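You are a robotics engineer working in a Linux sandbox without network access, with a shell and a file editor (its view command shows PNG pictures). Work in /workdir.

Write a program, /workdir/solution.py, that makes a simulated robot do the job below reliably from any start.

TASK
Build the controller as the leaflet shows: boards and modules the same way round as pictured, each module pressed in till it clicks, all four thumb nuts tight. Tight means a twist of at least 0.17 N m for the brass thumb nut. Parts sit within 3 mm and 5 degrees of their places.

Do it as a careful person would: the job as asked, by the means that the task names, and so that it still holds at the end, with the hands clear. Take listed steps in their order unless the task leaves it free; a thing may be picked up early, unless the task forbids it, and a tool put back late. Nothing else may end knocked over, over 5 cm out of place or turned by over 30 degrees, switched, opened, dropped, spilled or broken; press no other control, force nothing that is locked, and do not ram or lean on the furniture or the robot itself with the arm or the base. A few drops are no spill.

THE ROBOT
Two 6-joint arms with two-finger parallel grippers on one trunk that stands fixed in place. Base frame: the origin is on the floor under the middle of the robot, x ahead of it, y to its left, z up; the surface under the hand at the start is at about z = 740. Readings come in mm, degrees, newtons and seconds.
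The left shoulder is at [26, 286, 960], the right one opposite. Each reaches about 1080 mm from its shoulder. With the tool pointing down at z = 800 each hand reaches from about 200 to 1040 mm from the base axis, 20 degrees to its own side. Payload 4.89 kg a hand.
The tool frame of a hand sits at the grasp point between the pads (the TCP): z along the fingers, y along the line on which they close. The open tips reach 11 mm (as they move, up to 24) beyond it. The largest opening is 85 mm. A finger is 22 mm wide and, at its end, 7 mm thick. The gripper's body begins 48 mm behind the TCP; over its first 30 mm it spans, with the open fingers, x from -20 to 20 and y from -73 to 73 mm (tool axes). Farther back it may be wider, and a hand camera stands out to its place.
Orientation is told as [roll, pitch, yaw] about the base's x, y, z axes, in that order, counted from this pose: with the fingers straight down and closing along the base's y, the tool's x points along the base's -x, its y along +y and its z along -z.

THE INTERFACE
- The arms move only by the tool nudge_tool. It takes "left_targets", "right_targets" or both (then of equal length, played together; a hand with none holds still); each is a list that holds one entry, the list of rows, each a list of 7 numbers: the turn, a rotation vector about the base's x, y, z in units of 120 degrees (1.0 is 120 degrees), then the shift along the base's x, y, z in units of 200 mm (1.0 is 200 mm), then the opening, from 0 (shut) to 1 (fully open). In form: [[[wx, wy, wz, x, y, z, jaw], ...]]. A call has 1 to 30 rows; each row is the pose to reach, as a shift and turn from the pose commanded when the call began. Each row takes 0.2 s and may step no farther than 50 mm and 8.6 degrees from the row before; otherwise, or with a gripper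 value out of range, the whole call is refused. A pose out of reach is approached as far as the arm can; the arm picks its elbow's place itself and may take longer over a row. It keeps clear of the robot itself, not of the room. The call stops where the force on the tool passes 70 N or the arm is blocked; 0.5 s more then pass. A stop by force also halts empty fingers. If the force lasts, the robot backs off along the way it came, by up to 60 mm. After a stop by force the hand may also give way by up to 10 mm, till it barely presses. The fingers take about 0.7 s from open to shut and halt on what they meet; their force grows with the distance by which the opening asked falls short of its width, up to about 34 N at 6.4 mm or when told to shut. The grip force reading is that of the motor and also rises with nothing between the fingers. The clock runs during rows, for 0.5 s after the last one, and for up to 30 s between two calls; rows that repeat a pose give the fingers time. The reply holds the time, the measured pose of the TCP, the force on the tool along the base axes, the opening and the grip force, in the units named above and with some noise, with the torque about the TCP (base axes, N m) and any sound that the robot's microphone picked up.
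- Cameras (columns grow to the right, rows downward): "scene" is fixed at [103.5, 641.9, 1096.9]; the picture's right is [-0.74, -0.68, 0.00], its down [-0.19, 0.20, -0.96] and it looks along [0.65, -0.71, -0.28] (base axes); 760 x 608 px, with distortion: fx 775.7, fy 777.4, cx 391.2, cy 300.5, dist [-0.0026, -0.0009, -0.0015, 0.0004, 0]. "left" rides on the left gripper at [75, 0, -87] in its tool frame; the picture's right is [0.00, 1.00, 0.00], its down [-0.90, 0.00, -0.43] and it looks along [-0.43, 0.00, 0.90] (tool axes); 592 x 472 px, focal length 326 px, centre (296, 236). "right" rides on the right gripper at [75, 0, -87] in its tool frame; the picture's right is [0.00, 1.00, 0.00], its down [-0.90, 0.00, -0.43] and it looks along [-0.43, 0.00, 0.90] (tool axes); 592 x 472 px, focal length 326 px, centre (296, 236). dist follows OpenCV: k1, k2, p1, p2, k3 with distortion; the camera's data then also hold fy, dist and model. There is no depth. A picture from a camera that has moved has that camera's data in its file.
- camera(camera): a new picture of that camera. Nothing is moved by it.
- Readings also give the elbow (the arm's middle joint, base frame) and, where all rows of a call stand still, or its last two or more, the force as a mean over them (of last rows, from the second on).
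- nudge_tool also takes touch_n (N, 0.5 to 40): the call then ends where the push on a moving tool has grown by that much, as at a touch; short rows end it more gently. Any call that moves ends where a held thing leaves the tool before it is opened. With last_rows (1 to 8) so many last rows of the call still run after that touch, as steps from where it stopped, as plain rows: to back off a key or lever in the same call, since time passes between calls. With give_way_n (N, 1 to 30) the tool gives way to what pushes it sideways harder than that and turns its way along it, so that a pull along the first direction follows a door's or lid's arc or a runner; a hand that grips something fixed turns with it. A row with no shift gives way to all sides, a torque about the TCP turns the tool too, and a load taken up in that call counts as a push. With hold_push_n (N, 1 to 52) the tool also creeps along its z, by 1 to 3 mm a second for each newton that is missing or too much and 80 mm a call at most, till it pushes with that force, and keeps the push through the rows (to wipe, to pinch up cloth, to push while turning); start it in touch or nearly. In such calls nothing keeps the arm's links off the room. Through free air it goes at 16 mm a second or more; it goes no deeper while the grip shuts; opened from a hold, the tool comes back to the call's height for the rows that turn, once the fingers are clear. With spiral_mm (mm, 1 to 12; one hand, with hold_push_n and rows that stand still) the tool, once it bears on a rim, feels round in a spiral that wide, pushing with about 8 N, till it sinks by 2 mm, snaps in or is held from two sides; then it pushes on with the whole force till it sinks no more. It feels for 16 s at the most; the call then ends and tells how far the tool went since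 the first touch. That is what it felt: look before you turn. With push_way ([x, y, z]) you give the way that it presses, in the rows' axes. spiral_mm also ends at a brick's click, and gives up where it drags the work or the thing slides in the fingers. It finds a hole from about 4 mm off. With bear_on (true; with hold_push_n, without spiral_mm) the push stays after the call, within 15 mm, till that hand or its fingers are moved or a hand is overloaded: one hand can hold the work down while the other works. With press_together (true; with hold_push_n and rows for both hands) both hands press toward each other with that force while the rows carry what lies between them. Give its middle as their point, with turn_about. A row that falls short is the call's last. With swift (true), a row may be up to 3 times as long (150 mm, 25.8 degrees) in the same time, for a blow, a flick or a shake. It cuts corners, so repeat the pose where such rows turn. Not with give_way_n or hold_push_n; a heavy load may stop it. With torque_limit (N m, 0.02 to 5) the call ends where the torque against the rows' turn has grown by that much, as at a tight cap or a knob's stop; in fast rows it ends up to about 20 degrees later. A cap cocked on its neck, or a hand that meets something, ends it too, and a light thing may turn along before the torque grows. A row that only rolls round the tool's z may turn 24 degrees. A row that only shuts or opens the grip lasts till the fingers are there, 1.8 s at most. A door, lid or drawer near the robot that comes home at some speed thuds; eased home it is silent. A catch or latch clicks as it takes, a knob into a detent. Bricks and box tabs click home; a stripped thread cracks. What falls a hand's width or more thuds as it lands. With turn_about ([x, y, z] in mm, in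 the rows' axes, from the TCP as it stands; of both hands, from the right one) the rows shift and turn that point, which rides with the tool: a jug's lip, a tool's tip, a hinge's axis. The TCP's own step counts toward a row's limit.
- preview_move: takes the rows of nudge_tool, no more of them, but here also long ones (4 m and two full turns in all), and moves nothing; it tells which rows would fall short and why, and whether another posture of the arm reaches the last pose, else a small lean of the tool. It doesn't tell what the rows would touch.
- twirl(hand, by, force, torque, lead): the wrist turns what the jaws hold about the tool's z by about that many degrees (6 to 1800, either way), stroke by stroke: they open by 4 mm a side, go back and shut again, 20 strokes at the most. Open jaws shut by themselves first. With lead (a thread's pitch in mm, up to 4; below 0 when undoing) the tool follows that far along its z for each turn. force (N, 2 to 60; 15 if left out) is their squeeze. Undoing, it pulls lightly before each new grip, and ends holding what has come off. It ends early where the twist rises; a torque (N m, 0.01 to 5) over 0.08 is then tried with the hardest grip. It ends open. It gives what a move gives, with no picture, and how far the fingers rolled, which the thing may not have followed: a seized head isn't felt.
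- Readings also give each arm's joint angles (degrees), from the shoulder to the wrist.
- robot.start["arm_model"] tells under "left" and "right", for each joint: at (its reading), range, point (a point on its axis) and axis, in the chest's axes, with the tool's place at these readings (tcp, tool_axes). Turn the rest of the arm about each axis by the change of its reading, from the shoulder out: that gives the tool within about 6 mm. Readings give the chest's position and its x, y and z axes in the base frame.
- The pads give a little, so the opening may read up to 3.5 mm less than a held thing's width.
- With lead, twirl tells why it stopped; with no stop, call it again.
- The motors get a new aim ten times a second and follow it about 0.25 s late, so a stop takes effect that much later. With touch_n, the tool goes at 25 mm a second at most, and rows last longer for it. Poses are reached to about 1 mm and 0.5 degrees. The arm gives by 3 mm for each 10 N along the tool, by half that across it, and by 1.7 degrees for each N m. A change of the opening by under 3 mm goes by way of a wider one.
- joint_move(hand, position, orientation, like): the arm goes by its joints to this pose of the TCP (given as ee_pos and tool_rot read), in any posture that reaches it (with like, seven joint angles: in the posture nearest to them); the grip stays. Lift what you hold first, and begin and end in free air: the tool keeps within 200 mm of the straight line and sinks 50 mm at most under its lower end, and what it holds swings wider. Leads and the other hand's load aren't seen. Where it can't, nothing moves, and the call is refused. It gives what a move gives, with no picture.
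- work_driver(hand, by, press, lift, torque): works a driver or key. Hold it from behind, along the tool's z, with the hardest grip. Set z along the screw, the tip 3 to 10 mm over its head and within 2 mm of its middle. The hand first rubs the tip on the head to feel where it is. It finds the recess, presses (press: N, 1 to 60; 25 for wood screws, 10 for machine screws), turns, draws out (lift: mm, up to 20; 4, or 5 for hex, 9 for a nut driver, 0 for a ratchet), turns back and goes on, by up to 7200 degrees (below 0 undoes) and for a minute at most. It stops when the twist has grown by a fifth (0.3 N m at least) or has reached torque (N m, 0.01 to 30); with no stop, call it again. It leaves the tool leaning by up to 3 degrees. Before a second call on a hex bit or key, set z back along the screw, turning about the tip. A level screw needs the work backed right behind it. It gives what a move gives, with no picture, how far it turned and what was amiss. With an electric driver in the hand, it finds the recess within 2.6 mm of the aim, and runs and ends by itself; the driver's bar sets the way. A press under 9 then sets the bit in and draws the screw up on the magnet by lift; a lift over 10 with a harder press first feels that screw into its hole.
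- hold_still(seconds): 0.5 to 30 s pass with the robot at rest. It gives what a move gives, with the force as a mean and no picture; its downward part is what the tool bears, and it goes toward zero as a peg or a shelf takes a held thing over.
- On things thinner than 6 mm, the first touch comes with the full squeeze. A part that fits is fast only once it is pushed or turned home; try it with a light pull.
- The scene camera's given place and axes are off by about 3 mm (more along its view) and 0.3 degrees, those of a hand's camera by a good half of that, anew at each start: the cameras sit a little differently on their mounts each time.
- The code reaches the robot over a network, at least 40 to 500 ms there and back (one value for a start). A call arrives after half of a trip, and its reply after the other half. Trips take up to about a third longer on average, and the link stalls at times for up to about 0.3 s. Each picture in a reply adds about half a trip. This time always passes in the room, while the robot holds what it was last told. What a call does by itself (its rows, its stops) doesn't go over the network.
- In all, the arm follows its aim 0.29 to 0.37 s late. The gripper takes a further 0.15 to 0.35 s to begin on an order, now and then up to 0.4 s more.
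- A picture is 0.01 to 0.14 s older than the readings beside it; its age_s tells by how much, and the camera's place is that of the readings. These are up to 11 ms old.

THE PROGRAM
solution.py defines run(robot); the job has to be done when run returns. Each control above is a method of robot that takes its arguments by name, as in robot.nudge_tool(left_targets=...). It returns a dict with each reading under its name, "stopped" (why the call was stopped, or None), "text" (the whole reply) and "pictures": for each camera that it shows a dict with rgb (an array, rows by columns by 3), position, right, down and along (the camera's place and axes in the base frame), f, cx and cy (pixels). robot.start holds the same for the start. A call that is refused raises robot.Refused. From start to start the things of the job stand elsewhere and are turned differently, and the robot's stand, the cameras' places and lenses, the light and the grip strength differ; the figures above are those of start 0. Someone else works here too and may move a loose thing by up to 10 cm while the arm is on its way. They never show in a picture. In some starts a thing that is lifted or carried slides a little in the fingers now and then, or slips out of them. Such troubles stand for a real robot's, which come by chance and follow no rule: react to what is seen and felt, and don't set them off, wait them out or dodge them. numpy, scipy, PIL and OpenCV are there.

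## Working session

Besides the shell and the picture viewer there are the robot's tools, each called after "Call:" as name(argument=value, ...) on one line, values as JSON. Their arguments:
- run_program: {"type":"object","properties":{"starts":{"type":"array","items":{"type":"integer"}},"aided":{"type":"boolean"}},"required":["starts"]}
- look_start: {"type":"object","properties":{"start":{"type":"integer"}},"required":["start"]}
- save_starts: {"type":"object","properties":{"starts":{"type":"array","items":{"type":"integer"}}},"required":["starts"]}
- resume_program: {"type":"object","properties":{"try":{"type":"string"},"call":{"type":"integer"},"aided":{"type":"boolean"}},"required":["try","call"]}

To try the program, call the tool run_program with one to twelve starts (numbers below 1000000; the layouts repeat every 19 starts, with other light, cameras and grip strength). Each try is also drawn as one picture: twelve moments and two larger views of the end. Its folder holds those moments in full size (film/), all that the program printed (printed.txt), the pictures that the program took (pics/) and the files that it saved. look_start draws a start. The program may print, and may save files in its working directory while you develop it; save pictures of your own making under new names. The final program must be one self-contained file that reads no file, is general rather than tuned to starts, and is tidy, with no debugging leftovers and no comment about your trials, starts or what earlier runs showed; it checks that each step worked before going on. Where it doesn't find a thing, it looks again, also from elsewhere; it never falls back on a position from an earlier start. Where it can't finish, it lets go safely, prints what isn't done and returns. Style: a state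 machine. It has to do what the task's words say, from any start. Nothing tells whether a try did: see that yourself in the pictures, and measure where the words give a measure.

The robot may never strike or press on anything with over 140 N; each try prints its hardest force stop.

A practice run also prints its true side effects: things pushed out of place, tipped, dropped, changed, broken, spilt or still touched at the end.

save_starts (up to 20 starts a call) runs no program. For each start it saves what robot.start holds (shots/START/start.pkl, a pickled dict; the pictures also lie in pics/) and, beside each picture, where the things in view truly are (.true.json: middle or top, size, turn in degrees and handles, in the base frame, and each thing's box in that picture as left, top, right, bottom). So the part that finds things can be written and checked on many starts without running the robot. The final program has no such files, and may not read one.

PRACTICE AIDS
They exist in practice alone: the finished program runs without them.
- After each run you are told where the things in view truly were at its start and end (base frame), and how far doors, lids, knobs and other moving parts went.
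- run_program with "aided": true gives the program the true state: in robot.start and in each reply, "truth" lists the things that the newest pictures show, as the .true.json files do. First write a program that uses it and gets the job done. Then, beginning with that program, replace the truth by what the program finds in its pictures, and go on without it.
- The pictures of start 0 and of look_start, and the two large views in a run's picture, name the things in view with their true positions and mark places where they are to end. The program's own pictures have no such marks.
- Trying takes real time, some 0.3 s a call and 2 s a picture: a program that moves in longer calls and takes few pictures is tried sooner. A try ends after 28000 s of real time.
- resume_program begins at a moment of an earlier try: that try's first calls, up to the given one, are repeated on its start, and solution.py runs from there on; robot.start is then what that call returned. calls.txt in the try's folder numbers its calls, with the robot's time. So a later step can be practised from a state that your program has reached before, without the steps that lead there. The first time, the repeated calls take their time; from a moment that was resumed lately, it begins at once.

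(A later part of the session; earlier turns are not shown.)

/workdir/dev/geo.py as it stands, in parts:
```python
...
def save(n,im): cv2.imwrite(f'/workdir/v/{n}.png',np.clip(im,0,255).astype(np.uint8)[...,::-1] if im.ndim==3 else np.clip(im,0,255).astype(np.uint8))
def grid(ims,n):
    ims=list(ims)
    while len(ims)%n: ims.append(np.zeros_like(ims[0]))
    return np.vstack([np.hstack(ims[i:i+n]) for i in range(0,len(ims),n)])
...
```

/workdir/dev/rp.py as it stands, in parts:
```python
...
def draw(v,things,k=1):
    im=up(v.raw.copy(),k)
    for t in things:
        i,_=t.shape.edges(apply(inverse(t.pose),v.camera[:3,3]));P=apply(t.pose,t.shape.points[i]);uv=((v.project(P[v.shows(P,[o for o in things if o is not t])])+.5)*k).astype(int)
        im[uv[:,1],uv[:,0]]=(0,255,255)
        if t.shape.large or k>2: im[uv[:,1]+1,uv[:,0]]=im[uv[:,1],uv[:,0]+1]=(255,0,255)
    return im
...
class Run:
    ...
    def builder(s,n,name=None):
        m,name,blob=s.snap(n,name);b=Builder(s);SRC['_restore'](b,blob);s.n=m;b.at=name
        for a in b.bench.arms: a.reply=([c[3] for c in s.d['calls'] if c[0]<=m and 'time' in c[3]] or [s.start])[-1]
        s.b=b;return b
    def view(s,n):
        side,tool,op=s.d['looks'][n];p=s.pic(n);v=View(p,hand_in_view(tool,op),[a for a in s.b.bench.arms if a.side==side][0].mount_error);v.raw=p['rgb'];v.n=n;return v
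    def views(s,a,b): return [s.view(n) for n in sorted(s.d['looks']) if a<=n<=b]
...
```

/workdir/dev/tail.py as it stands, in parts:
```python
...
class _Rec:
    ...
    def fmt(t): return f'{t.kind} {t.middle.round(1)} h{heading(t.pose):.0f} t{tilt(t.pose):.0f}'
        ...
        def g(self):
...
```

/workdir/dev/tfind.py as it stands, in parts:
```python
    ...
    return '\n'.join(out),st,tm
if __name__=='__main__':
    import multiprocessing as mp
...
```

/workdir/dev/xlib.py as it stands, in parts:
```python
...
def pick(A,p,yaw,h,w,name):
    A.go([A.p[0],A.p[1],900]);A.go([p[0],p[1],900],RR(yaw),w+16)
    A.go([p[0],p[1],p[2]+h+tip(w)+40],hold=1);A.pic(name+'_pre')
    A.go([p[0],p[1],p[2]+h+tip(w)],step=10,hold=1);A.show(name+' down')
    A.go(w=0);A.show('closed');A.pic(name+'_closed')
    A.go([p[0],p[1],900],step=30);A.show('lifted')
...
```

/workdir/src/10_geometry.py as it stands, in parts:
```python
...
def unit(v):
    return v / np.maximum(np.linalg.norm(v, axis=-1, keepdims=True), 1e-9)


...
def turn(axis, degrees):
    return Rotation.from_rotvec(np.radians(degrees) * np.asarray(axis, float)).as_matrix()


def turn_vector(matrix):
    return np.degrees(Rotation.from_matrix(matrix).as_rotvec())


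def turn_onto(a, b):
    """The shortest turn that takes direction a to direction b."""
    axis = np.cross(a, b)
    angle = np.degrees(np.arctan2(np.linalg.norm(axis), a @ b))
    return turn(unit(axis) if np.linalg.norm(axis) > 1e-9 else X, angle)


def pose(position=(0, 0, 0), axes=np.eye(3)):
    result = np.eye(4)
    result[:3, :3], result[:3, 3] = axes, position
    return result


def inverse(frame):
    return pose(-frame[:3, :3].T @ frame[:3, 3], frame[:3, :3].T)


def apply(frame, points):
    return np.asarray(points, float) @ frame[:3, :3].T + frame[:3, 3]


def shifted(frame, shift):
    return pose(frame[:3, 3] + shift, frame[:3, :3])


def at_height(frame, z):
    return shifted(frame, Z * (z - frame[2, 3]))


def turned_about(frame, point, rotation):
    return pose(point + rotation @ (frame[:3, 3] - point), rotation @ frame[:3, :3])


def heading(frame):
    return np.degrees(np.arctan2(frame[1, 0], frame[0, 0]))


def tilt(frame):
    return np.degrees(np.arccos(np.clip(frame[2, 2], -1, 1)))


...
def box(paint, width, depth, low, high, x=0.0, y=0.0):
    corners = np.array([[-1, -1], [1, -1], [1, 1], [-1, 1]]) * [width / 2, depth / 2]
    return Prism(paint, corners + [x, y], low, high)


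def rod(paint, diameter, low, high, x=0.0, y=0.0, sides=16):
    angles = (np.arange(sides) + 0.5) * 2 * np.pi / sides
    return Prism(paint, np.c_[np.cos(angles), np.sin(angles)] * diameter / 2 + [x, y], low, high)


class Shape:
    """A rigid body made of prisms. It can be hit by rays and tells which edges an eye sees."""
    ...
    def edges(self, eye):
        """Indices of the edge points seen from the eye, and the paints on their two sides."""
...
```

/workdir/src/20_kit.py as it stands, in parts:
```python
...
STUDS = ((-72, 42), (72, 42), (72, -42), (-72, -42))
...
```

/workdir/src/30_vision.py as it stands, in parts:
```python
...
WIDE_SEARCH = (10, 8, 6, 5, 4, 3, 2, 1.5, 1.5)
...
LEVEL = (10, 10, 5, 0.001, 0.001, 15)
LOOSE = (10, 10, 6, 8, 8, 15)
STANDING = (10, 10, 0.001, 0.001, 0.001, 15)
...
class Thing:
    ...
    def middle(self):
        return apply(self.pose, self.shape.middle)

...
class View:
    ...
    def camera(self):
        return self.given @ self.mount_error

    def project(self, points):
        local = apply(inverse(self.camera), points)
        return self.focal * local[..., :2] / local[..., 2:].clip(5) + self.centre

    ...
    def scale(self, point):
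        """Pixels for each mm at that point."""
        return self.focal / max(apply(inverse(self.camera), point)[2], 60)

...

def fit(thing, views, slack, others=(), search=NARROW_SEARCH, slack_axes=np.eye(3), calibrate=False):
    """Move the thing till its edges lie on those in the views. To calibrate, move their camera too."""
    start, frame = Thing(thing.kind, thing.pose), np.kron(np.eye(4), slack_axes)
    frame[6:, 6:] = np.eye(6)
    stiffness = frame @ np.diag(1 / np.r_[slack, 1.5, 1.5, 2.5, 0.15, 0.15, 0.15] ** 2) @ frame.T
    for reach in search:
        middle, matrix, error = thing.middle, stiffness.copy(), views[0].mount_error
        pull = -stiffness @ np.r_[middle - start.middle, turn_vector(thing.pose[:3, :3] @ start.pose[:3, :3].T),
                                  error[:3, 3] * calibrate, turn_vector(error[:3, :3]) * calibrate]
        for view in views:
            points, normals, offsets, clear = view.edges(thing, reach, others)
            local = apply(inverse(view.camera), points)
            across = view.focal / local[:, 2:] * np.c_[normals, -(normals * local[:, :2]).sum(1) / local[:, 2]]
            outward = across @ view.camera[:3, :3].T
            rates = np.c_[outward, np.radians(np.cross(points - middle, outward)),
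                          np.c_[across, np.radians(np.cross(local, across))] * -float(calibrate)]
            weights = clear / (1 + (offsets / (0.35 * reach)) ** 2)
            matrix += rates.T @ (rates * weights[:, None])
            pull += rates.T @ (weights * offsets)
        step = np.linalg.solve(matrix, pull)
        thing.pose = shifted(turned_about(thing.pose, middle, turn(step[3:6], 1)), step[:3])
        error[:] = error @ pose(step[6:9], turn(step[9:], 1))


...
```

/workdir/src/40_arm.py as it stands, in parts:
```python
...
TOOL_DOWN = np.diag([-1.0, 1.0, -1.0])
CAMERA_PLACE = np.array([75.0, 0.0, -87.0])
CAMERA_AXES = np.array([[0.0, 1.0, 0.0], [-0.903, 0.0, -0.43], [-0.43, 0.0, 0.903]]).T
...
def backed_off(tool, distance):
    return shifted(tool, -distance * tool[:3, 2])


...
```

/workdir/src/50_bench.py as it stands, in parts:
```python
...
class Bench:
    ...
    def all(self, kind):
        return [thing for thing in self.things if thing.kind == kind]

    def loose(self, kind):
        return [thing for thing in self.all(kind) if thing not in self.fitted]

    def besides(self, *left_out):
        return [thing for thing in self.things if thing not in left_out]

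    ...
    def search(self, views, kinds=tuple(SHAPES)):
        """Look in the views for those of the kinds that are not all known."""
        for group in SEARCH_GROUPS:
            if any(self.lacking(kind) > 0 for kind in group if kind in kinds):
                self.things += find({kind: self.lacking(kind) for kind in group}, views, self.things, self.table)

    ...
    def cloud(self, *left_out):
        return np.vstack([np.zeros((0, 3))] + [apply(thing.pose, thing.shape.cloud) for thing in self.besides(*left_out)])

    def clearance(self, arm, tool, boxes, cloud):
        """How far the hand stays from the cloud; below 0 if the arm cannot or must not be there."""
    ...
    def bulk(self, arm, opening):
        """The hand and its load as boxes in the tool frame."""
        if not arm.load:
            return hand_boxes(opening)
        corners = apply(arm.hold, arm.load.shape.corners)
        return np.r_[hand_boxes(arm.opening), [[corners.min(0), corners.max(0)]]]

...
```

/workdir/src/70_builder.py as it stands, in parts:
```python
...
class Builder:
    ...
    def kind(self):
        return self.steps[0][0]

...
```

```bash
cd /workdir; tail -qn1 runs/011*/trace.txt; for s in 0 1 3 4 6 8 17; do echo "== $s"; grep -B9 -E "TROUBLE (slide_on|press_in|check|grasp)" runs/011_start$s/trace.txt | grep -v -E "^  (grasp|carry|release|recover) |DONE" | sed -e 's/the force on the tool changed by as much as was asked; the c/touch/' -e 's/ tilt [0-9./]*//g' | cut -c1-170 | head -28; done
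```

```text
END t=312 real 421 cpu 53 left 14 calls 196 mem 225
END t=582 real 823 cpu 80 left 9 calls 359 mem 234
END t=604 real 916 cpu 165 left 10 calls 335 mem 235
END t=686 real 877 cpu 72 left 8 calls 403 mem 232
END t=630 real 892 cpu 108 left 10 calls 392 mem 268
END t=550 real 741 cpu 79 left 10 calls 331 mem 245
END t=697 real 918 cpu 91 left 9 calls 416 mem 232
END t=639 real 914 cpu 100 left 9 calls 379 mem 236
== 0
  approach #47 t=79 cpu 1.1 left power board [501.3 157.5 755.6] h-67 t0 w22/36 final=True lean 0 cost 6.7 err [-0.7  0.5 -0.4] yaw -0.1
      locate #61 base d [-1.   0.8] 0.1 m 0.88,0.88,0.86 err [-0.8  0.1  3.6] yaw 0.1
      hold #63 power board  d [-1.1 -0.  -0. ] r -0.8 m 0.87,0.61 before err [-0.9  0.3 -0.1] yaw 0.0 after err [ 0.2  0.3 -0.1] yaw 0.0
      locate #63 base d [0.5 0.2] 0.1 m 0.89,0.93,0.31 err [-0.3  0.3  3.6] yaw 0.2
  slide_on #68 t=121 cpu 0.0 height 80.2 F [-0.1  1.  -0.5]
      #69 nudge_tool stop=touch heard=None F=[0.1, 0.7, 0.8] w=21.9 at=[669.5, 39.4, 848.3] 
      #70 nudge_tool stop=touch heard=None F=[-0.5, -0.1, 0.8] w=21.9 at=[669.4, 39.4, 848.3] 
   !! TROUBLE slide_on #71 the power board did not go down the studs
== 1
      locate #76 base d [-0.8 -0.4] 0.0 m 0.90,0.85,0.29 err [-1.3 -0.4  4.3] yaw -0.2
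  approach #76 t=157 cpu 1.2 right driver [ 526.6 -150.6  753.1] h160 t0 w18/32 final=True lean 0 cost 9.9 err [0.6 0.4 0.1] yaw -0.2
      locate #90 power board d [1.4 0.6] -0.1 m 0.89,0.93,0.99 err [ 0.4 -0.3  0.3] yaw 0.4
      hold #92 driver  d [1.2 0.  0. ] r -0.1 m 0.57,0.78 before err [-1.1  0.3  0.3] yaw -0.5 after err [ 0.  -0.1  0.3] yaw -0.5
      locate #92 power board d [ 0.1 -0.1] 0.0 m 0.85,0.90,0.80 err [ 0.5 -0.4  0.3] yaw 0.4
  press_in #97 t=192 cpu 0.0 height 31.4 F [ 0.2 -0.4 -0.4]
   !! TROUBLE press_in #99 the driver did not click into its socket
--
  approach #299 t=492 cpu 1.3 left logic board [713.4 276.2 766.1] h-93 t0 w23/37 final=True lean 0 cost 6.8 err [-0.6 -0.8  1.1] yaw -0.2
      locate #314 base d [-0.7 -1.3] 0.7 m 0.46,0.36,0.08 err [-0.6 -0.9  3.2] yaw 0.7
      hold #316 logic board  d [ 0.  -0.2  0. ] r 0.1 m 0.83,0.80 before err [ 0.2 -0.9  0.8] yaw -0.4 after err [ 0.4 -1.   0.8] yaw -0.4
      locate #316 base d [-1.4 -0.2] 1.0 m 0.38,0.12,0.11 err [-2.  -1.1  1.1] yaw 2.0
  slide_on #321 t=527 cpu 0.0 height 30.1 F [-0.3 -0.1 -0.1]
      #322 nudge_tool stop=touch heard=None F=[0.4, -0.1, -0.7] w=23.8 at=[598.5, 35.8, 834.7] 
      #323 nudge_tool stop=touch heard=None F=[-1.0, -0.2, 1.8] w=23.8 at=[598.6, 35.8, 834.7] 
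   !! TROUBLE slide_on #324 the logic board did not go down the studs
== 3
      locate #169 power board d [ 0.1 -0.4] 0.1 m 0.81,0.92,0.85 err [-0.2  0.2  0.1] yaw 0.3
      hold #171 fuse  d [-0.8  0.1  0. ] r -0.0 m 0.28,0.79 before err [-0.  -0.5  0.2] yaw 0.5 after err [-0.1  0.3  0.2] yaw 0.5
      locate #171 power board d [0.  0.2] -0.0 m 0.87,0.92,0.55 err [-0.2  0.4  0.1] yaw 0.3
  press_in #176 t=314 cpu 0.0 height 0.1 F [-3.8  -2.53 14.98]
      #178 nudge_tool stop=None heard=snap F=[-4.2, -2.7, 16.0] w=8.8 at=[595.4, -54.1, 798.3] 
  check #181 t=322 cpu 0.3 off [-0.2  0.4 -0. ] err [0.1 0.9 0. ] yaw 0.1
      locate #182 power board d [0.3 0.3] 0.0 m 0.85,0.90,0.61 err [0.  0.7 0.1] yaw 0.3
   !! TROUBLE check #182 the fuse is not at its place
--
  approach #321 t=521 cpu 1.1 right spacer [ 397.6 -364.8  763.4] h7 t0 w11/25 final=True lean 0 cost 9.6 err [-0.4  0.2  0.4] yaw -0.1
      locate #335 base d [-0.2  0.2] -0.1 m 0.89,0.66,0.25 err [-0.4  0.3  4.1] yaw 0.1
      hold #337 spacer  d [-0.4  0.1  0. ] r -0.1 m 0.92,0.67 before err [ 0.2 -0.5  0.6] yaw 0.5 after err [ 0.7 -0.4  0.6] yaw 0.5
      locate #337 base d [0.3 1.1] 0.0 m 0.59,0.55,0.21 err [-0.1  1.4  3.9] yaw 0.1
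  slide_on #342 t=552 cpu 0.0 height 78.3 F [-0.2 -1.1  0.3]
      #343 nudge_tool stop=touch heard=None F=[-0.1, 0.0, 1.2] w=12.3 at=[573.2, 54.4, 863.6] 
      #344 nudge_tool stop=touch heard=None F=[0.8, -0.2, 0.7] w=12.3 at=[573.2, 54.4, 863.6] 
   !! TROUBLE slide_on #345 the spacer did not go down the studs
== 4
  approach #51 t=88 cpu 1.5 left power board [652.3 285.8 768.5] h-155 t4 w22/36 final=True lean 4 cost 6.9 err [-0.7 -0.2 -0.5] yaw 0.3
      locate #65 base d [-0.4 -0. ] 0.0 m 0.90,0.86,0.90 err [-0.3 -0.2  5. ] yaw 0.1
      hold #67 power board  d [ 0.7 -0.3  0. ] r -0.3 m 0.90,0.85 before err [ 0.7 -0.2  0.2] yaw -0.2 after err [-0.  -0.5  0.2] yaw -0.2
      locate #67 base d [-0.4  0. ] -0.1 m 0.85,0.87,0.36 err [-0.6 -0.2  5. ] yaw 0.0
  slide_on #72 t=143 cpu 0.0 height 79.8 F [-0.4 -0.2 -1.3]
      #73 nudge_tool stop=touch heard=None F=[0.7, 0.8, 0.2] w=21.8 at=[765.1, 39.1, 850.3] 
      #74 nudge_tool stop=touch heard=None F=[1.2, 0.1, 1.1] w=21.8 at=[765.4, 39.3, 850.1] 
   !! TROUBLE slide_on #75 the power board did not go down the studs
== 6
  approach #270 t=465 cpu 1.2 right spacer [ 907.7 -238.5  763. ] h0 t0 w11/25 final=True lean 0 cost 9.7 err [ 0.7  0.5 -0. ] yaw -2.7
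      locate #284 base d [0. 0.] 0.1 m 0.80,0.90,0.26 err [-0.7 -0.7  3.8] yaw -0.1
      hold #286 spacer  d [ 0.6 -0.1  0. ] r 0.1 m 0.88,0.64 before err [-0.   0.5  0.4] yaw -3.0 after err [-0.4  0.1  0.4] yaw -3.0
      locate #286 base d [-0.   0.1] -0.0 m 0.78,0.89,0.26 err [-0.7 -0.7  3.8] yaw -0.1
  slide_on #291 t=498 cpu 0.0 height 78.2 F [ 0.1 -0.1  0.8]
      #292 nudge_tool stop=touch heard=None F=[-0.1, 0.1, 1.2] w=12.2 at=[472.3, 38.5, 863.0] 
      #293 nudge_tool stop=touch heard=None F=[-0.1, 0.3, 0.8] w=12.2 at=[472.2, 38.5, 863.0] 
   !! TROUBLE slide_on #294 the spacer did not go down the studs
== 8
  approach #185 t=341 cpu 2.2 right spacer [794.9 106.3 763.5] h18 t0 w11/25 final=True lean 0 cost 9.6 err [-0.1  0.3  0.5] yaw 4.4
      locate #199 base d [ 0.4 -0.3] 0.1 m 0.83,0.85,0.21 err [ 0.1 -0.2  4.3] yaw -0.0
      hold #201 spacer  d [0.1 0.  0. ] r -0.6 m 0.96,0.48 before err [0.  0.3 0.4] yaw 4.8 after err [-0.1  0.2  0.4] yaw 4.8
      locate #201 base d [ 0.1 -0.1] -0.0 m 0.86,0.83,0.19 err [ 0.1 -0.3  4.3] yaw -0.1
  slide_on #206 t=373 cpu 0.0 height 79.8 F [-0.1  0.3  0.1]
      #207 nudge_tool stop=touch heard=None F=[-0.4, 0.7, -0.3] w=12.0 at=[671.6, 9.7, 864.1] 
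      #208 nudge_tool stop=touch heard=None F=[-2.4, 2.2, -0.1] w=12.0 at=[672.0, 9.7, 831.2] 
   !! TROUBLE slide_on #209 the spacer did not go down the studs
--
  approach #302 t=517 cpu 1.3 left logic board [692.4 294.8 765.1] h-177 t6 w21/35 final=True lean 6 cost 8.0 err [ 1.4 -1.2  0.1] yaw -0.5
      locate #317 base d [ 1.  -1.5] -0.4 m 0.21,0.12,0.13 err [-0.1 -1.2  3.8] yaw -0.3
      hold #323 logic board  d [ 0.4 -0.   0. ] r -0.4 m 0.82,0.73 before err [ 0.8 -0.3  0.9] yaw 0.4 after err [ 0.4 -0.3  0.9] yaw 0.4
      locate #323 base d [-0.3 -1.1] -0.7 m 1.00,0.00,0.00 err [-0.4 -2.3  2.7] yaw 0.3
  slide_on #328 t=560 cpu 0.0 height 32.0 F [ 0.5  0.1 -1.6]
      #329 nudge_tool stop=touch heard=None F=[3.2, 0.0, -2.0] w=22.1 at=[604.3, 57.0, 845.2] 
      #330 nudge_tool stop=touch heard=None F=[0.8, -0.3, -1.2] w=22.1 at=[602.8, 58.4, 842.3] 
   !! TROUBLE slide_on #331 the logic board did not go down the studs
== 17
  approach #184 t=340 cpu 2.2 right spacer [ 598.9 -203.   768.6] h38 t0 w11/25 final=True lean 0 cost 9.7 err [-0.1  1.   1.6] yaw -3.7
      locate #198 base d [-0.2 -1.3] 0.3 m 0.93,0.80,0.29 err [0.1 0.3 4.1] yaw 0.2
      hold #200 spacer  d [0.1 0.1 0. ] r -0.6 m 0.94,0.78 before err [-0.6  0.6  1. ] yaw -2.7 after err [-0.7  0.7  1. ] yaw -2.7
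      locate #200 base d [-0.1  0.2] 0.1 m 0.94,0.85,0.28 err [0.  0.5 4.1] yaw 0.3
  slide_on #205 t=373 cpu 0.0 height 77.9 F [-0.3  0.2 -0.5]
      #206 nudge_tool stop=touch heard=None F=[-0.1, 0.5, -0.2] w=12.7 at=[709.9, 105.7, 864.8] 
      #207 nudge_tool stop=touch heard=None F=[-0.3, 0.1, 1.3] w=12.7 at=[709.6, 105.6, 864.6] 
   !! TROUBLE slide_on #208 the spacer did not go down the studs
--
      locate #240 base d [0.1 0. ] 0.1 m 0.85,0.86,0.15 err [-0.3  0.2  4.1] yaw 0.1
  slide_on #245 t=437 cpu 0.0 height -0.5 F [1.7 0.9 5.6]
      #246 nudge_tool stop=touch heard=None F=[0.1, 0.6, -0.6] w=12.5 at=[711.4, -39.4, 864.9] 
  check #250 t=446 cpu 0.2 off [-0.1  0.1 -0. ] err [0.1 0.8 0.3] yaw 5.6
      locate #251 base d [-0.6 -0.2] -0.2 m 0.87,0.85,0.13 err [-1.  -0.1  4.1] yaw -0.0
  approach #251 t=446 cpu 1.1 right spacer [ 503.6 -208.4  763.3] h1 t0 w11/25 final=True lean 0 cost 9.4 err [0.6 0.6 0.3] yaw -4.3
   !! TROUBLE grasp #262 the fingers did not shut on the spacer
--
  approach #282 t=494 cpu 0.7 right spacer [ 503.6 -208.2  763.3] h6 t0 w11/25 final=True lean 0 cost 9.4 err [-0.4  0.8  0.3] yaw -0.4
      locate #296 base d [1.  0.2] 0.2 m 0.81,0.81,0.26 err [0.  0.2 4.1] yaw 0.2
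      hold #298 spacer  d [-0.6  0.2 -0. ] r 0.1 m 0.95,0.36 before err [ 0.1 -0.2 -0.4] yaw 0.3 after err [ 0.7 -0.  -0.4] yaw 0.3
      locate #298 base d [0.1 0.3] 0.2 m 0.84,0.85,0.28 err [0.1 0.5 4.1] yaw 0.3
  slide_on #303 t=525 cpu 0.0 height 78.4 F [ 0.4  0.4 -0.2]
      #304 nudge_tool stop=touch heard=None F=[1.0, 0.2, 0.2] w=12.8 at=[629.5, -39.4, 864.9] 
      #305 nudge_tool stop=touch heard=None F=[-0.4, -0.5, 0.8] w=12.8 at=[630.1, -39.4, 864.5] 
   !! TROUBLE slide_on #306 the spacer did not go down the studs
      locate #309 base d [-0.3 -0.2] -0.1 m 0.90,0.77,0.27 err [-0.2  0.3  4. ] yaw 0.3
      hold #311 spacer  d [0.2 0.2 0. ] r 0.1 m 0.94,0.69 before err [ 0.5  0.5 -0. ] yaw 0.3 after err [ 0.2  0.6 -0. ] yaw 0.3
      locate #311 base d [0.1 0. ] 0.1 m 0.87,0.77,0.28 err [-0.1  0.3  4. ] yaw 0.4
```

```bash
cd /workdir && cat > dev/holds.py <<'EOF'
import glob,re,sys,numpy as np
for f in sorted(glob.glob(f'/workdir/runs/{sys.argv[1]}*/trace.txt')):
    for l in open(f):
        m=re.search(r'hold (#\d+) (.*?) d \[(.*?)\] r (\S+) m (\S+) before err \[(.*?)\] yaw (\S+) tilt (\S+)/(\S+)',l)
        if m:
            e=np.array(m[6].split(),float)
            if np.linalg.norm(e)>1.6 or float(m[9])>2 or 'TAKEN' in l: print(f.split('/')[-2],m[1],m[2],'d',m[3],'r',m[4],'m',m[5],'err',e,'tilt',m[9])
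EOF
python -m dev.holds 011; grep -A22 -m1 "held thing left" runs/011_start6/trace.txt | cut -c1-190 | grep -v -E "locate|hold|grasp|carry #"|head -8;  grep -A4 "TROUBLE.*held thing left" runs/011_start{6,17}/trace.txt -h | cut -c1-200 | tail -11; grep -h "approach.*final=False" runs/011*/trace.txt | cut -c1-200 | uniq | head; grep -B1 -A3 "no longer" runs/011_start2/trace.txt | cut -c1-200
```

```text
011_start1 #65 power board  d -0.5 -0.1  0.  r -0.0 m 0.89,0.84 err [-0.3 -1.5  0.8] tilt 1
011_start17 #94 driver TAKEN d  1.8 -0.1  0.  r -0.1 m 0.57,0.65 err [0.6 0.4 3.6] tilt 2
011_start17 #213 spacer  d 0.1 0.2 0.  r -0.4 m 0.94,0.72 err [-0.4  0.1  1.7] tilt 0
011_start17 #311 spacer  d 0.2 0.2 0.  r 0.1 m 0.94,0.69 err [ 0.5  0.5 -0. ] tilt 3
011_start2 #118 driver  d 0.5 0.1 0.  r -0.0 m 0.64,0.74 err [0.1 0.4 2.1] tilt 0
011_start2 #149 fuse  d -1.1 -0.1 -0.  r 0.0 m 0.63,0.70 err [-0.4 -0.5  2.6] tilt 1
011_start2 #227 spacer  d -0.4 -0.1 -0.  r -0.2 m 0.98,0.71 err [0.7 0.5 1.5] tilt 0
011_start3 #126 driver  d  1.2 -0.2  0.  r -0.1 m 0.58,0.69 err [-0.3 -1.5  0.6] tilt 1
011_start3 #203 fuse TAKEN d -1.8 -0.  -0.  r -0.1 m 0.33,0.79 err [ 0.  -0.7 -1.2] tilt 1
011_start4 #135 driver  d -0.3 -0.   0.  r -0.2 m 0.72,0.80 err [ 0.1 -0.3  1.9] tilt 0
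011_start6 #383 logic board  d -0.7 -0.5  0.  r -0.2 m 0.78,0.77 err [0.5 1.  1.3] tilt 0
011_start8 #265 spacer  d  1.1 -0.2  0.  r -0.4 m 0.94,0.48 err [-0.1 -0.2  2.9] tilt 0
011_start8 #372 logic board  d  0.1 -0.5  0.  r 0.3 m 0.77,0.81 err [1.1 0.2 0.6] tilt 5
      #62 nudge_tool stop=the held thing left the tool; the commanded pose is now the  heard=None F=[0.7, 2.2, -1.0] w=0.1 at=[559.7, 127.9, 905.8] 
  recover #62 t=143 cpu 0.0
  look_nearby #63 t=144 cpu 0.9 lacking {} odd 
  approach #67 t=148 cpu 1.3 left power board [572.5 271.3 765.5] h-157 t6 w22/36 final=True lean 6 cost 7.2 err [-0.5  0.3  0.5] yaw 0.4 tilt 6.2/6
  slide_on #88 t=180 cpu 0.0 height 1.5 F [-0.6  0.4 -2. ]
      #89 nudge_tool stop=the force on the tool changed by as much as was asked; the c heard=None F=[-0.6, 0.4, -2.0] w=22.0 at=[542.9, 82.0, 794.7] 
  release #89 t=183 cpu 0.0
  check #92 t=188 cpu 0.3 off [-0.5 -0.4  0. ] err [-0.6  0.4 -0.3] yaw -0.2 tilt 0.0/0
   !! TROUBLE carry #212 stopped in row 7 (right hand): the held thing left the tool; the commanded pose is now the measured one
  recover #212 t=379 cpu 0.0
  look_nearby #213 t=380 cpu 0.8 lacking {'radio': 1} odd 
  approach #217 t=385 cpu 0.8 right relay [409.3 -60.8 757.8] h121 t0 w21/35 final=True lean 0 cost 8.1 err [ 0.3  0.2 -0.2] yaw 0.1 tilt 0.0/0
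  grasp #221 t=391 cpu 0.2
--
   !! TROUBLE carry #277 stopped in row 9 (right hand): the held thing left the tool; the commanded pose is now the measured one
  recover #277 t=489 cpu 0.0
  look_nearby #278 t=490 cpu 0.8 lacking {} odd processor [ 733.7 -762.6  749.3] h-79 t176; spacer [ 697.5 -397.5  740.5] h55 t89
  approach #282 t=494 cpu 0.7 right spacer [ 503.6 -208.2  763.3] h6 t0 w11/25 final=True lean 0 cost 9.4 err [-0.4  0.8  0.3] yaw -0.4 tilt 0.0/0
  grasp #286 t=500 cpu 0.1
  approach #135 t=257 cpu 3.9 right fuse [658.2 -94.1 759. ] h-179 t0 w9/23 final=False lean 36 cost 9.8 err [ 0.2 -0.1  1. ] yaw 0.0 tilt 0.0/0
  approach #136 t=249 cpu 4.2 right fuse [734.6  50.7 754.2] h81 t0 w29/43 final=False lean 0 cost 7.9 err [-0.4  0.7  0.2] yaw -0.0 tilt 0.0/0
  approach #146 t=254 cpu 1.7 right fuse [1030.9 -180.8  755. ] h45 t0 w9/23 final=False lean 36 cost 6.4 err [-0.1  0.2  1. ] yaw -0.2 tilt 0.0/0
  approach #304 t=496 cpu 6.2 right spacer [ 933.9 -202.5  747.4] h86 t91 w11/25 final=False lean 35 cost 10.8 err [-0.1  0.5  1.4] yaw 0.0 tilt 90.5/90
  approach #176 t=317 cpu 1.9 right relay [ 939.4 -196.1  757.8] h116 t0 w28/42 final=False lean 18 cost 11.3 err [ 0.4 -0.1 -0.2] yaw -0.1 tilt 0.0/0
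  approach #129 t=241 cpu 1.0 right fuse [658.6 -94.1 759. ] h1 t1 w9/23 final=True lean 18 cost 14.2 err [ 0.6 -0.1  1. ] yaw 179.6 tilt 1.0/0
   !! TROUBLE approach #134 the fuse is no longer where it was
  recover #134 t=255 cpu 0.0
  approach #135 t=257 cpu 3.9 right fuse [658.2 -94.1 759. ] h-179 t0 w9/23 final=False lean 36 cost 9.8 err [ 0.2 -0.1  1. ] yaw 0.0 tilt 0.0/0
  grasp #139 t=263 cpu 0.2
```

```bash
cd /workdir && cat > dev/slides.py <<'EOF'
from dev.rp import *
K=SRC['_KIND'];W={}
for d in sorted(glob.glob(f'/workdir/runs/{sys.argv[1]}*')):
    r=Run(d.split('/')[-1]);S=r.d['snaps']
    for i,(n,name,_) in enumerate(S[:-1]):
        if name!='grasp' or S[i+1][1]!='carry': continue
        n=S[i+1][0];b=r.builder(n,'carry');a=b.arm;kind=a.load.kind;end=next((s[0] for s in S[i+1:] if s[1] in('release','approach','look_nearby')),9999);rows=[]
        W.setdefault((kind,b.plan.width),[]).append(round(a.opening,1))
        for m in sorted(r.d['looks']):
            if n<=m<=end and r.d['looks'][m][0]==a.side:
                _,tool,op=r.d['looks'][m];mid=apply(tool@a.hold,a.load.shape.middle);c=[t for t in r.calls[m][3]['truth'] if K[t['name']]==kind and np.linalg.norm(t['centre']-mid)<20]
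                if c: rows.append(np.r_[m,(c[0]['centre']-mid)@tool[:3,:3],c[0]['tilt']-tilt(tool@a.hold)])
        rows=np.array(rows)
        if len(rows) and (np.linalg.norm(rows[:,1:4],axis=1).max()>1.8 or np.abs(rows[:,4]).max()>2.5): print(d[-7:],kind,' | '.join(str(x.round(1)) for x in rows[:4]))
for k,v in W.items(): print(k,min(v),np.median(v),max(v),end='; ')
EOF
python -m dev.slides 011
```

```text
_start1 fuse [152.    0.3   0.2  -1.5   0.7] | [154.    0.5   0.3  -1.9   0.9] | [156.    0.3   0.6  -1.4   0.9]
_start1 spacer [232.    0.2  -0.2  -1.4  -0.3] | [234.   -0.6   0.5  -1.8  -0.4] | [236.   -0.3  -0.2  -0.7  -0.4]
start17 driver [90.  -0.   0.2 -0.2 -0.3] | [92.  -0.3  0.1  3.2  1.7] | [94.  -0.4 -0.7  3.6  1.7]
start17 spacer [196.   -1.    0.1   1.6  -0.4] | [198.   -0.8  -0.4   1.2  -0.2] | [200.   -0.6  -0.6   1.   -0.1] | [211.   -0.8   0.1   1.   -0.1]
start17 spacer [294.    0.2   0.1  -0.7   0.8] | [296.   -0.6  -0.1   0.1   0.8] | [298.    0.    0.2  -0.4   0.8] | [309.    0.2  -0.1  -0.6   2.9]
_start2 driver [114.   -0.5  -0.2   1.5  -0.4] | [116.    0.2   0.1   2.2  -0.3] | [118.   -0.3   0.2   2.1  -0.2]
_start2 fuse [147.   -0.9  -0.7   0.7   0.7] | [149.   -2.    0.2   1.7   0.8]
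_start3 fuse [199.   -0.2   0.   -1.8   0.6] | [201.   -1.    0.4  -1.5   0.7] | [203.   -0.7   0.   -1.2   0.7]
_start4 driver [131.   -0.6   0.2   0.7  -0.3] | [133.    0.1  -0.1   1.2  -0.2] | [135.   -0.3   0.1   1.9  -0.2]
_start4 spacer [290.    0.9   0.1   1.2   0.9] | [292.    0.9  -0.6   1.6   0.9] | [294.    1.   -0.2   1.    0.9]
_start4 spacer [316.    0.1  -0.5   1.8   1.4]
_start8 spacer [261.    0.2  -0.1   2.5  -0.3] | [263.    0.7   0.    2.7  -0.3] | [265.   -0.2  -0.1   2.9  -0.3]
('power board', 21.6) 21.8 22.0 22.2; ('driver', 18) 17.8 18.0 18.2; ('fuse', 8.9) 8.8 9.2 9.4; ('relay', 20.7) 20.7 21.0 21.4; ('spacer', 11) 11.3 12.3 12.8; ('logic board', 23.3) 23.8 23.8 24.1; ('nut', 23.4) 23.9 23.9 23.9; ('fuse', 28.9) 28.8 28.8 28.8; ('relay', 27.7) 28.2 28.2 28.2; ('logic board', 21.1) 22.1 22.1 22.1; 
```

```bash
cd /workdir && sed -i 's|    return pose(-frame\[:3, :3\].T @ frame\[:3, 3\], frame\[:3, :3\].T)|    return np.linalg.inv(frame)|' src/10_geometry.py && cat > dev/ba2.py <<'EOF'
from dev.rp import *
K=SRC['_KIND']
def ba(obs,errs,slack,its=(3,2,1.5,1.5),focal=False):
    T=list({id(t):t for t,_,_ in obs}.values());N=6*len(T)+12
    for reach in its:
        A=np.zeros((N,N));g=np.zeros(N)
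        for i,t in enumerate(T): A[range(12+6*i,18+6*i),range(12+6*i,18+6*i)]=1/np.array(slack(t))**2
        for j,e in enumerate(errs):
            w=1/np.array([2,2,3,.3,.3,.3])**2;A[range(6*j,6*j+6),range(6*j,6*j+6)]=w;g[6*j:6*j+6]=-w*np.r_[e[:3,3],turn_vector(e[:3,:3])]
        for t,v,o in obs:
            P,n,off,cl=v.edges(t,reach,o);loc=apply(inverse(v.camera),P);ac=v.focal/loc[:,2:]*np.c_[n,-(n*loc[:,:2]).sum(1)/loc[:,2]];ou=ac@v.camera[:3,:3].T
            J=np.c_[ou,np.radians(np.cross(P-t.middle,ou)),-ac,-np.radians(np.cross(loc,ac))];w=cl/(1+(off/(.35*reach))**2);j=0 if v.mount_error is errs[0] else 1
            ix=np.r_[12+6*T.index(t)+np.arange(6),6*j+np.arange(6)];A[np.ix_(ix,ix)]+=J.T@(J*w[:,None]);g[ix]+=J.T@(w*off)
        s=np.linalg.solve(A,g)
        for i,t in enumerate(T): d=s[12+6*i:18+6*i];t.pose=shifted(turned_about(t.pose,t.middle,turn(d[3:],1)),d[:3])
        for j,e in enumerate(errs): e[:]=e@pose(s[6*j:6*j+3],turn(s[6*j+3:6*j+6],1))
CAM=pose(CAMERA_PLACE,CAMERA_AXES)
def at(e,p): return apply(CAM@e@inverse(CAM),p)-p
def vec(e): return np.r_[e[:3,3],turn_vector(e[:3,:3])].round(2)
if __name__=='__main__':
  for d in sorted(glob.glob(f'/workdir/runs/{sys.argv[1]}*')):
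    r=Run(d.split('/')[-1]);n=next(s[0] for s in r.d['snaps'] if s[1]=='approach');b=r.builder(n);B=b.bench;errs=[a.mount_error for a in B.arms];e0=[e.copy() for e in errs];obs=[]
    V=r.views(9,260);tr={}
    for t in B.things:
        if t.kind in('leaflet','tray'): continue
        for v in V:
            c=[x for x in r.calls[v.n][3]['truth'] if K[x['name']]==t.kind and np.linalg.norm(x['centre']-t.middle)<7]
            if c and tr.setdefault(id(t),c[0])['centre']==c[0]['centre'] and v.scale(t.middle)>.85 and (t.kind!='base' or v.n<n+5) and r.d['looks'][v.n][2]>24: obs.append((t,v,B.besides(t)))
        if id(t) in tr and tr[id(t)]['tilt']==0 and not t.kind.endswith('board'): t.pose=at_height(turned_about(t.pose,t.middle,turn_onto(t.pose[:3,2],Z)),740+(4*round((tr[id(t)]['centre'][2]-t.shape.middle[2]-740)/4) if t.kind!='base' else 0))
    ba(obs,errs,lambda t:STANDING if tilt(t.pose)<.01 else LOOSE,(4,3,2,1.5,1.5))
    res=np.array([(t.middle-tr[id(t)]['centre'])[:2] for t in B.things if id(t) in tr and not t.shape.large])
    print(d[-7:],'res',res.mean(0),res.std(0),*[f'| {vec(a)} old-new@60 {(at(o,60*Z)-at(a,60*Z)).round(1)}' for a,o in zip(errs,e0)])
    pickle.dump(errs,open(d+'/ba.pkl','wb'))
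EOF
export OMP_NUM_THREADS=1; python -m dev.ba2 011
```

```text
_start0 res [-0.03 -0.33] [0.35 0.2 ] | [-0.55 -0.36 -0.88  0.07  0.05  0.11] old-new@60 [ 0.3 -0.  -0.7] | [-1.46  0.28 -3.57  0.08 -0.   -0.07] old-new@60 [ 0.1 -0.4 -0.8]
_start1 res [ 0.27 -0.  ] [0.36 0.33] | [ 1.45  3.09  2.43 -0.2   0.   -0.  ] old-new@60 [-0.1 -1.  -1. ] | [ 0.55 -0.31 -1.71  0.01  0.16 -0.  ] old-new@60 [ 0.2  0.3 -0.9]
start17 res [0.21 0.2 ] [0.26 0.25] | [-1.93 -2.04  0.64 -0.15  0.17  0.13] old-new@60 [-0.3  0.3 -0.1] | [ 0.8   0.24 -1.34  0.09 -0.24  0.22] old-new@60 [ 0.2  0.2 -0.3]
_start2 res [ 0.61 -0.05] [0.23 0.25] | [-1.53  1.39 -0.5   0.14 -0.06 -0.22] old-new@60 [ 0.7 -0.4 -0.3] | [ 1.16  0.75  5.19 -0.01 -0.01 -0.09] old-new@60 [ 0.2 -0.1 -1.4]
_start3 res [-0.22  0.36] [0.38 0.29] | [ 0.69 -0.02  1.99  0.    0.02  0.04] old-new@60 [-0.6  0.  -0. ] | [ 2.12  1.89 -0.38  0.1   0.13 -0.08] old-new@60 [ 0.3  0.  -1.1]
_start4 res [ 0.11 -0.13] [0.41 0.39] | [ 1.36 -2.11 -2.32  0.08  0.11  0.16] old-new@60 [ 0.  -0.2  0.4] | [-0.59 -1.98  2.18 -0.09 -0.18  0.01] old-new@60 [ 0.   0.2 -1.6]
_start6 res [0.1  0.12] [0.38 0.26] | [ 2.66 -0.89 -0.46 -0.06 -0.07 -0.28] old-new@60 [ 0.2 -0.4 -0.9] | [1.27 0.49 0.13 0.25 0.09 0.01] old-new@60 [-0.1  0.   0. ]
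_start8 res [ 0.33 -0.11] [0.29 0.15] | [-0.19 -0.2   1.54 -0.04  0.05 -0.03] old-new@60 [-0.4 -0.3 -0.8] | [-1.19  0.23  2.41  0.06  0.01 -0.01] old-new@60 [ 0.1  0.3 -0.4]
```

```bash
cd /workdir && cat > dev/cal2.py <<'EOF'
from dev.ba2 import *
def mk(p):
    w,d,h,lw,ld_,ly,sd,sh,td,th=p
    return Shape(box('grey', w, d, h-.4, h), box('yellow', lw, ld_, h, h+.1, y=ly),*[rod('yellow', sd, h, sh, x, y, sides=10) for x, y in STUDS],*[rod('metal', td, sh, th, x, y, sides=8) for x, y in STUDS], spacing=3)
p0=np.array([183,127,7,100,8,-59.4,9.8,15,4.9,71.])+.011
R=[]
for d in sorted(glob.glob(f'/workdir/runs/011*')):
    r=Run(d.split('/')[-1]);n=next(s[0] for s in r.d['snaps'] if s[1]=='sweep');n0=next(s[0] for s in r.d['snaps'] if s[1]=='calibrate');b=r.builder(n);B=b.bench;ref=pickle.load(open(d+'/ba.pkl','rb'))
    for a,e in zip(B.arms,ref): a.mount_error[:]=e
    V=r.views(n0+1,n);t=B.fitted[0];t.pose=at_height(t.pose,740);fit(t,V,STANDING);R.append((B,V,t,ref,t.pose))
# residual by prism and edge type
acc={}
for B,V,t,ref,_ in R:
    for v in V:
        P,n,off,cl=v.edges(t,2,());L=apply(inverse(t.pose),P)
        for l,p,nn,o,c in zip(L,P,n,off,cl):
            if c<.15: continue
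            s=np.array([72,42])*np.sign(l[:2]);rad=np.linalg.norm(l[:2]-s)
            if rad<6: k=('stud' if rad<3 else 'foot')+('top' if l[2]>70.9 or abs(l[2]-15)<.01 else 'low' if l[2]<7.01 else 'side');out=np.r_[unit(l[:2]-s),0]
            elif l[2]>7.05: k='label'+('x' if abs(l[0])>49.9 else 'yo' if l[1]<-60 else 'yi');out=np.sign(l[0])*X if k[-1]=='x' else -Y if k[-1]=='o' else Y
            else: k='plate'+('x' if abs(l[0])>91.4 else 'y');out=np.sign(l[0])*X if k[-1]=='x' else np.sign(l[1])*Y
            w=t.pose[:3,:3]@out;g=(v.project(p+w)-v.project(p))@nn
            if abs(g)>.5: acc.setdefault((k,'near' if w@(v.camera[:3,3]-p)>0 and 'side' not in k else 'far'),[]).append(o/g)
print({k:(len(v),round(np.median(v),2)) for k,v in sorted(acc.items())})
for name,slack in (('level',LEVEL),('stand',STANDING)):
    E=[]
    for B,V,t,ref,p in R:
        for a,e in zip(B.arms,ref):
            a.mount_error[:]=np.eye(4);t.pose=p;fit(t,[v for v in V if v.mount_error is a.mount_error],slack,search=WIDE_SEARCH,calibrate=True);E.append(np.r_[at(a.mount_error,60*Z)-at(e,60*Z),t.pose[2,3]-740])
    print(name,np.mean(E,0),np.std(E,0),np.abs(E).max(0))
EOF
export OMP_NUM_THREADS=1; python -m dev.cal2 | sed 's/np.float64//g'
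```

```text
{('footlow', 'near'): (1566, (-0.0)), ('footside', 'far'): (1279, (0.05)), ('foottop', 'far'): (1023, (0.24)), ('foottop', 'near'): (1541, (0.26)), ('labelx', 'far'): (278, (0.01)), ('labelx', 'near'): (42, (-0.32)), ('labelyi', 'far'): (198, (0.51)), ('labelyi', 'near'): (2442, (0.26)), ('labelyo', 'far'): (2640, (-0.02)), ('platex', 'far'): (6151, (-0.07)), ('platey', 'far'): (9597, (-0.05)), ('studside', 'far'): (11057, (-0.11)), ('studtop', 'far'): (1213, (-0.33)), ('studtop', 'near'): (2400, (-0.11))}
level [ 0.06 -0.09 -0.61  0.3 ] [0.3  0.35 0.53 0.5 ] [0.67 1.   1.57 1.15]
stand [ 0.04 -0.1  -0.32 -0.  ] [0.28 0.34 0.28 0.  ] [0.67 0.99 0.91 0.  ]
```

```bash
cd /workdir && cat > /tmp/t.py <<'EOF'
from dev.rp import *
for s in (0,4):
    r=Run(s);b=r.builder(9999,'approach' if s==0 else 'carry');B=b.bench;p=b.plan;a=p.arm
    bx=B.bulk(a,p.opening);cl=B.cloud(a.load)
    print(s,B.walls,fmt(B.all('leaflet')[0]),'pick',p.pick[:3,3],heading(p.pick@pose(axes=TOOL_DOWN)),p.pick[:3,2],'aim',a.aim[:3,3],heading(a.aim@pose(axes=TOOL_DOWN)),a.opening,p.opening)
    for nm,f in(('hover',p.hover),('aim',a.aim)):
        print(nm,[round(B.clearance(a,shifted(f,Z*k),bx,cl)) for k in range(0,130,10)],[round(B.clearance(a,backed_off(f,k),bx,cl)) for k in range(0,130,10)],[round(B.clearance(a,shifted(f,30*Z-X*k),bx,cl)) for k in range(0,230,20)])
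r=Run(17);b=r.builder(9999,'approach');B=b.bench;print(B.walls,[fmt(t) for t in B.loose('spacer')],[fmt(t) for t in B.all('processor')])
V=r.views(279,282);save('a',grid([draw(v,B.things) for v in V],2))
EOF
python /tmp/t.py 2>&1 || PYTHONPATH=$PYTHONPATH:. python /tmp/t.py
```

```text
0 [1046.  627.  591.] leaflet [925.6  31.6 877.3] h-90 t60 pick [ 883.86 -228.22  782.97] -64.37455266665697 [ 0.03  0.04 -1.  ] aim [ 926.19 -314.11  844.56] -64.37455266665697 42.0 41.7
hover [3, 3, 3, 2, 2, 3, 6, 11, 15, 20, 24, 29, 30] [3, 3, 3, 3, 3, 4, 8, 13, 18, 23, 28, 30, 30] [2, 8, 24, 30, 30, 30, 30, 30, 30, 30, 30, 30]
aim [30, 30, 30, 30, 30, 30, -1, -1, -1, -1, -1, -1, -1] [30, 30, 30, 30, 30, -1, -1, -1, -1, -1, -1, -1, -1] [30, 30, 30, 30, 30, 30, 30, 30, 30, 30, 30, 30]
4 [1148.  651.  591.] leaflet [1036.4   80.8  874.4] h-89 t60 pick [ 916.45 -201.75  769.6 ] -4.811526157502577 [ 0.58 -0.02 -0.81] aim [ 915.94 -201.54  768.39] -4.68517497107091 11.3 25
hover [0, 10, 20, 30, 30, 30, 30, 30, 30, 30, 30, 30, 30] [0, 9, 18, 28, 30, 30, 30, 30, 30, 30, 30, 30, 30] [30, 29, 26, 30, 30, 30, 30, 30, 18, 12, 19, 30]
aim [-1, -1, -1, 17, 23, 28, 30, 30, 30, 30, 30, 30, 30] [-1, -1, -1, 0, 1, 10, 19, 27, 30, 30, 30, 30, 30] [17, 1, 3, 3, 3, 3, 0, 3, 3, 0, 0, 0]
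[1046.  639.  591.] ['spacer [ 697.5 -397.5  740.5] h55 t89'] ['processor [ 733.7 -762.6  749.3] h-79 t176']
```

```bash
cd /workdir && cat > /tmp/t.py <<'EOF'
from dev.rp import *
K=SRC['_KIND'];out=[];ims=[]
for d in sorted(glob.glob(f'/workdir/runs/011*')):
    r=Run(d.split('/')[-1]);S=r.d['snaps']
    for i,(n,name,_) in enumerate(S[:-1]):
        if name!='grasp' or S[i+1][1]!='carry': continue
        n=S[i+1][0];b=r.builder(n,'carry');a=b.arm
        if a.load.kind!='spacer': continue
        mid=apply(a.tool@a.hold,a.load.shape.middle);c=[t for t in r.calls[n][3]['truth'] if np.linalg.norm(t['centre']-mid)<20][0]
        out.append((int((c['yaw']-heading(a.tool))%180),round(a.opening,1)))
        if len(ims)<8 and i%3==0 and n+4 in r.d['looks']:
            v=r.view(n+4);ims.append(up(v.raw[200:400,236:356],2)*1.5)
print(sorted(out));save('a',grid(ims,4))
EOF
python /tmp/t.py
```

```text
[(25, 11.8), (25, 11.9), (25, 12.0), (28, 12.2), (30, 12.3), (31, 12.2), (32, 12.2), (33, 12.0), (33, 12.5), (33, 12.6), (86, 12.6), (87, 12.8), (89, 12.4), (90, 12.8), (91, 11.3), (92, 12.7), (93, 12.7), (95, 12.7), (147, 12.3), (148, 12.3), (148, 12.7), (149, 12.3), (150, 12.3), (150, 12.3), (150, 12.5), (151, 12.4), (154, 11.7), (155, 12.3)]
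```

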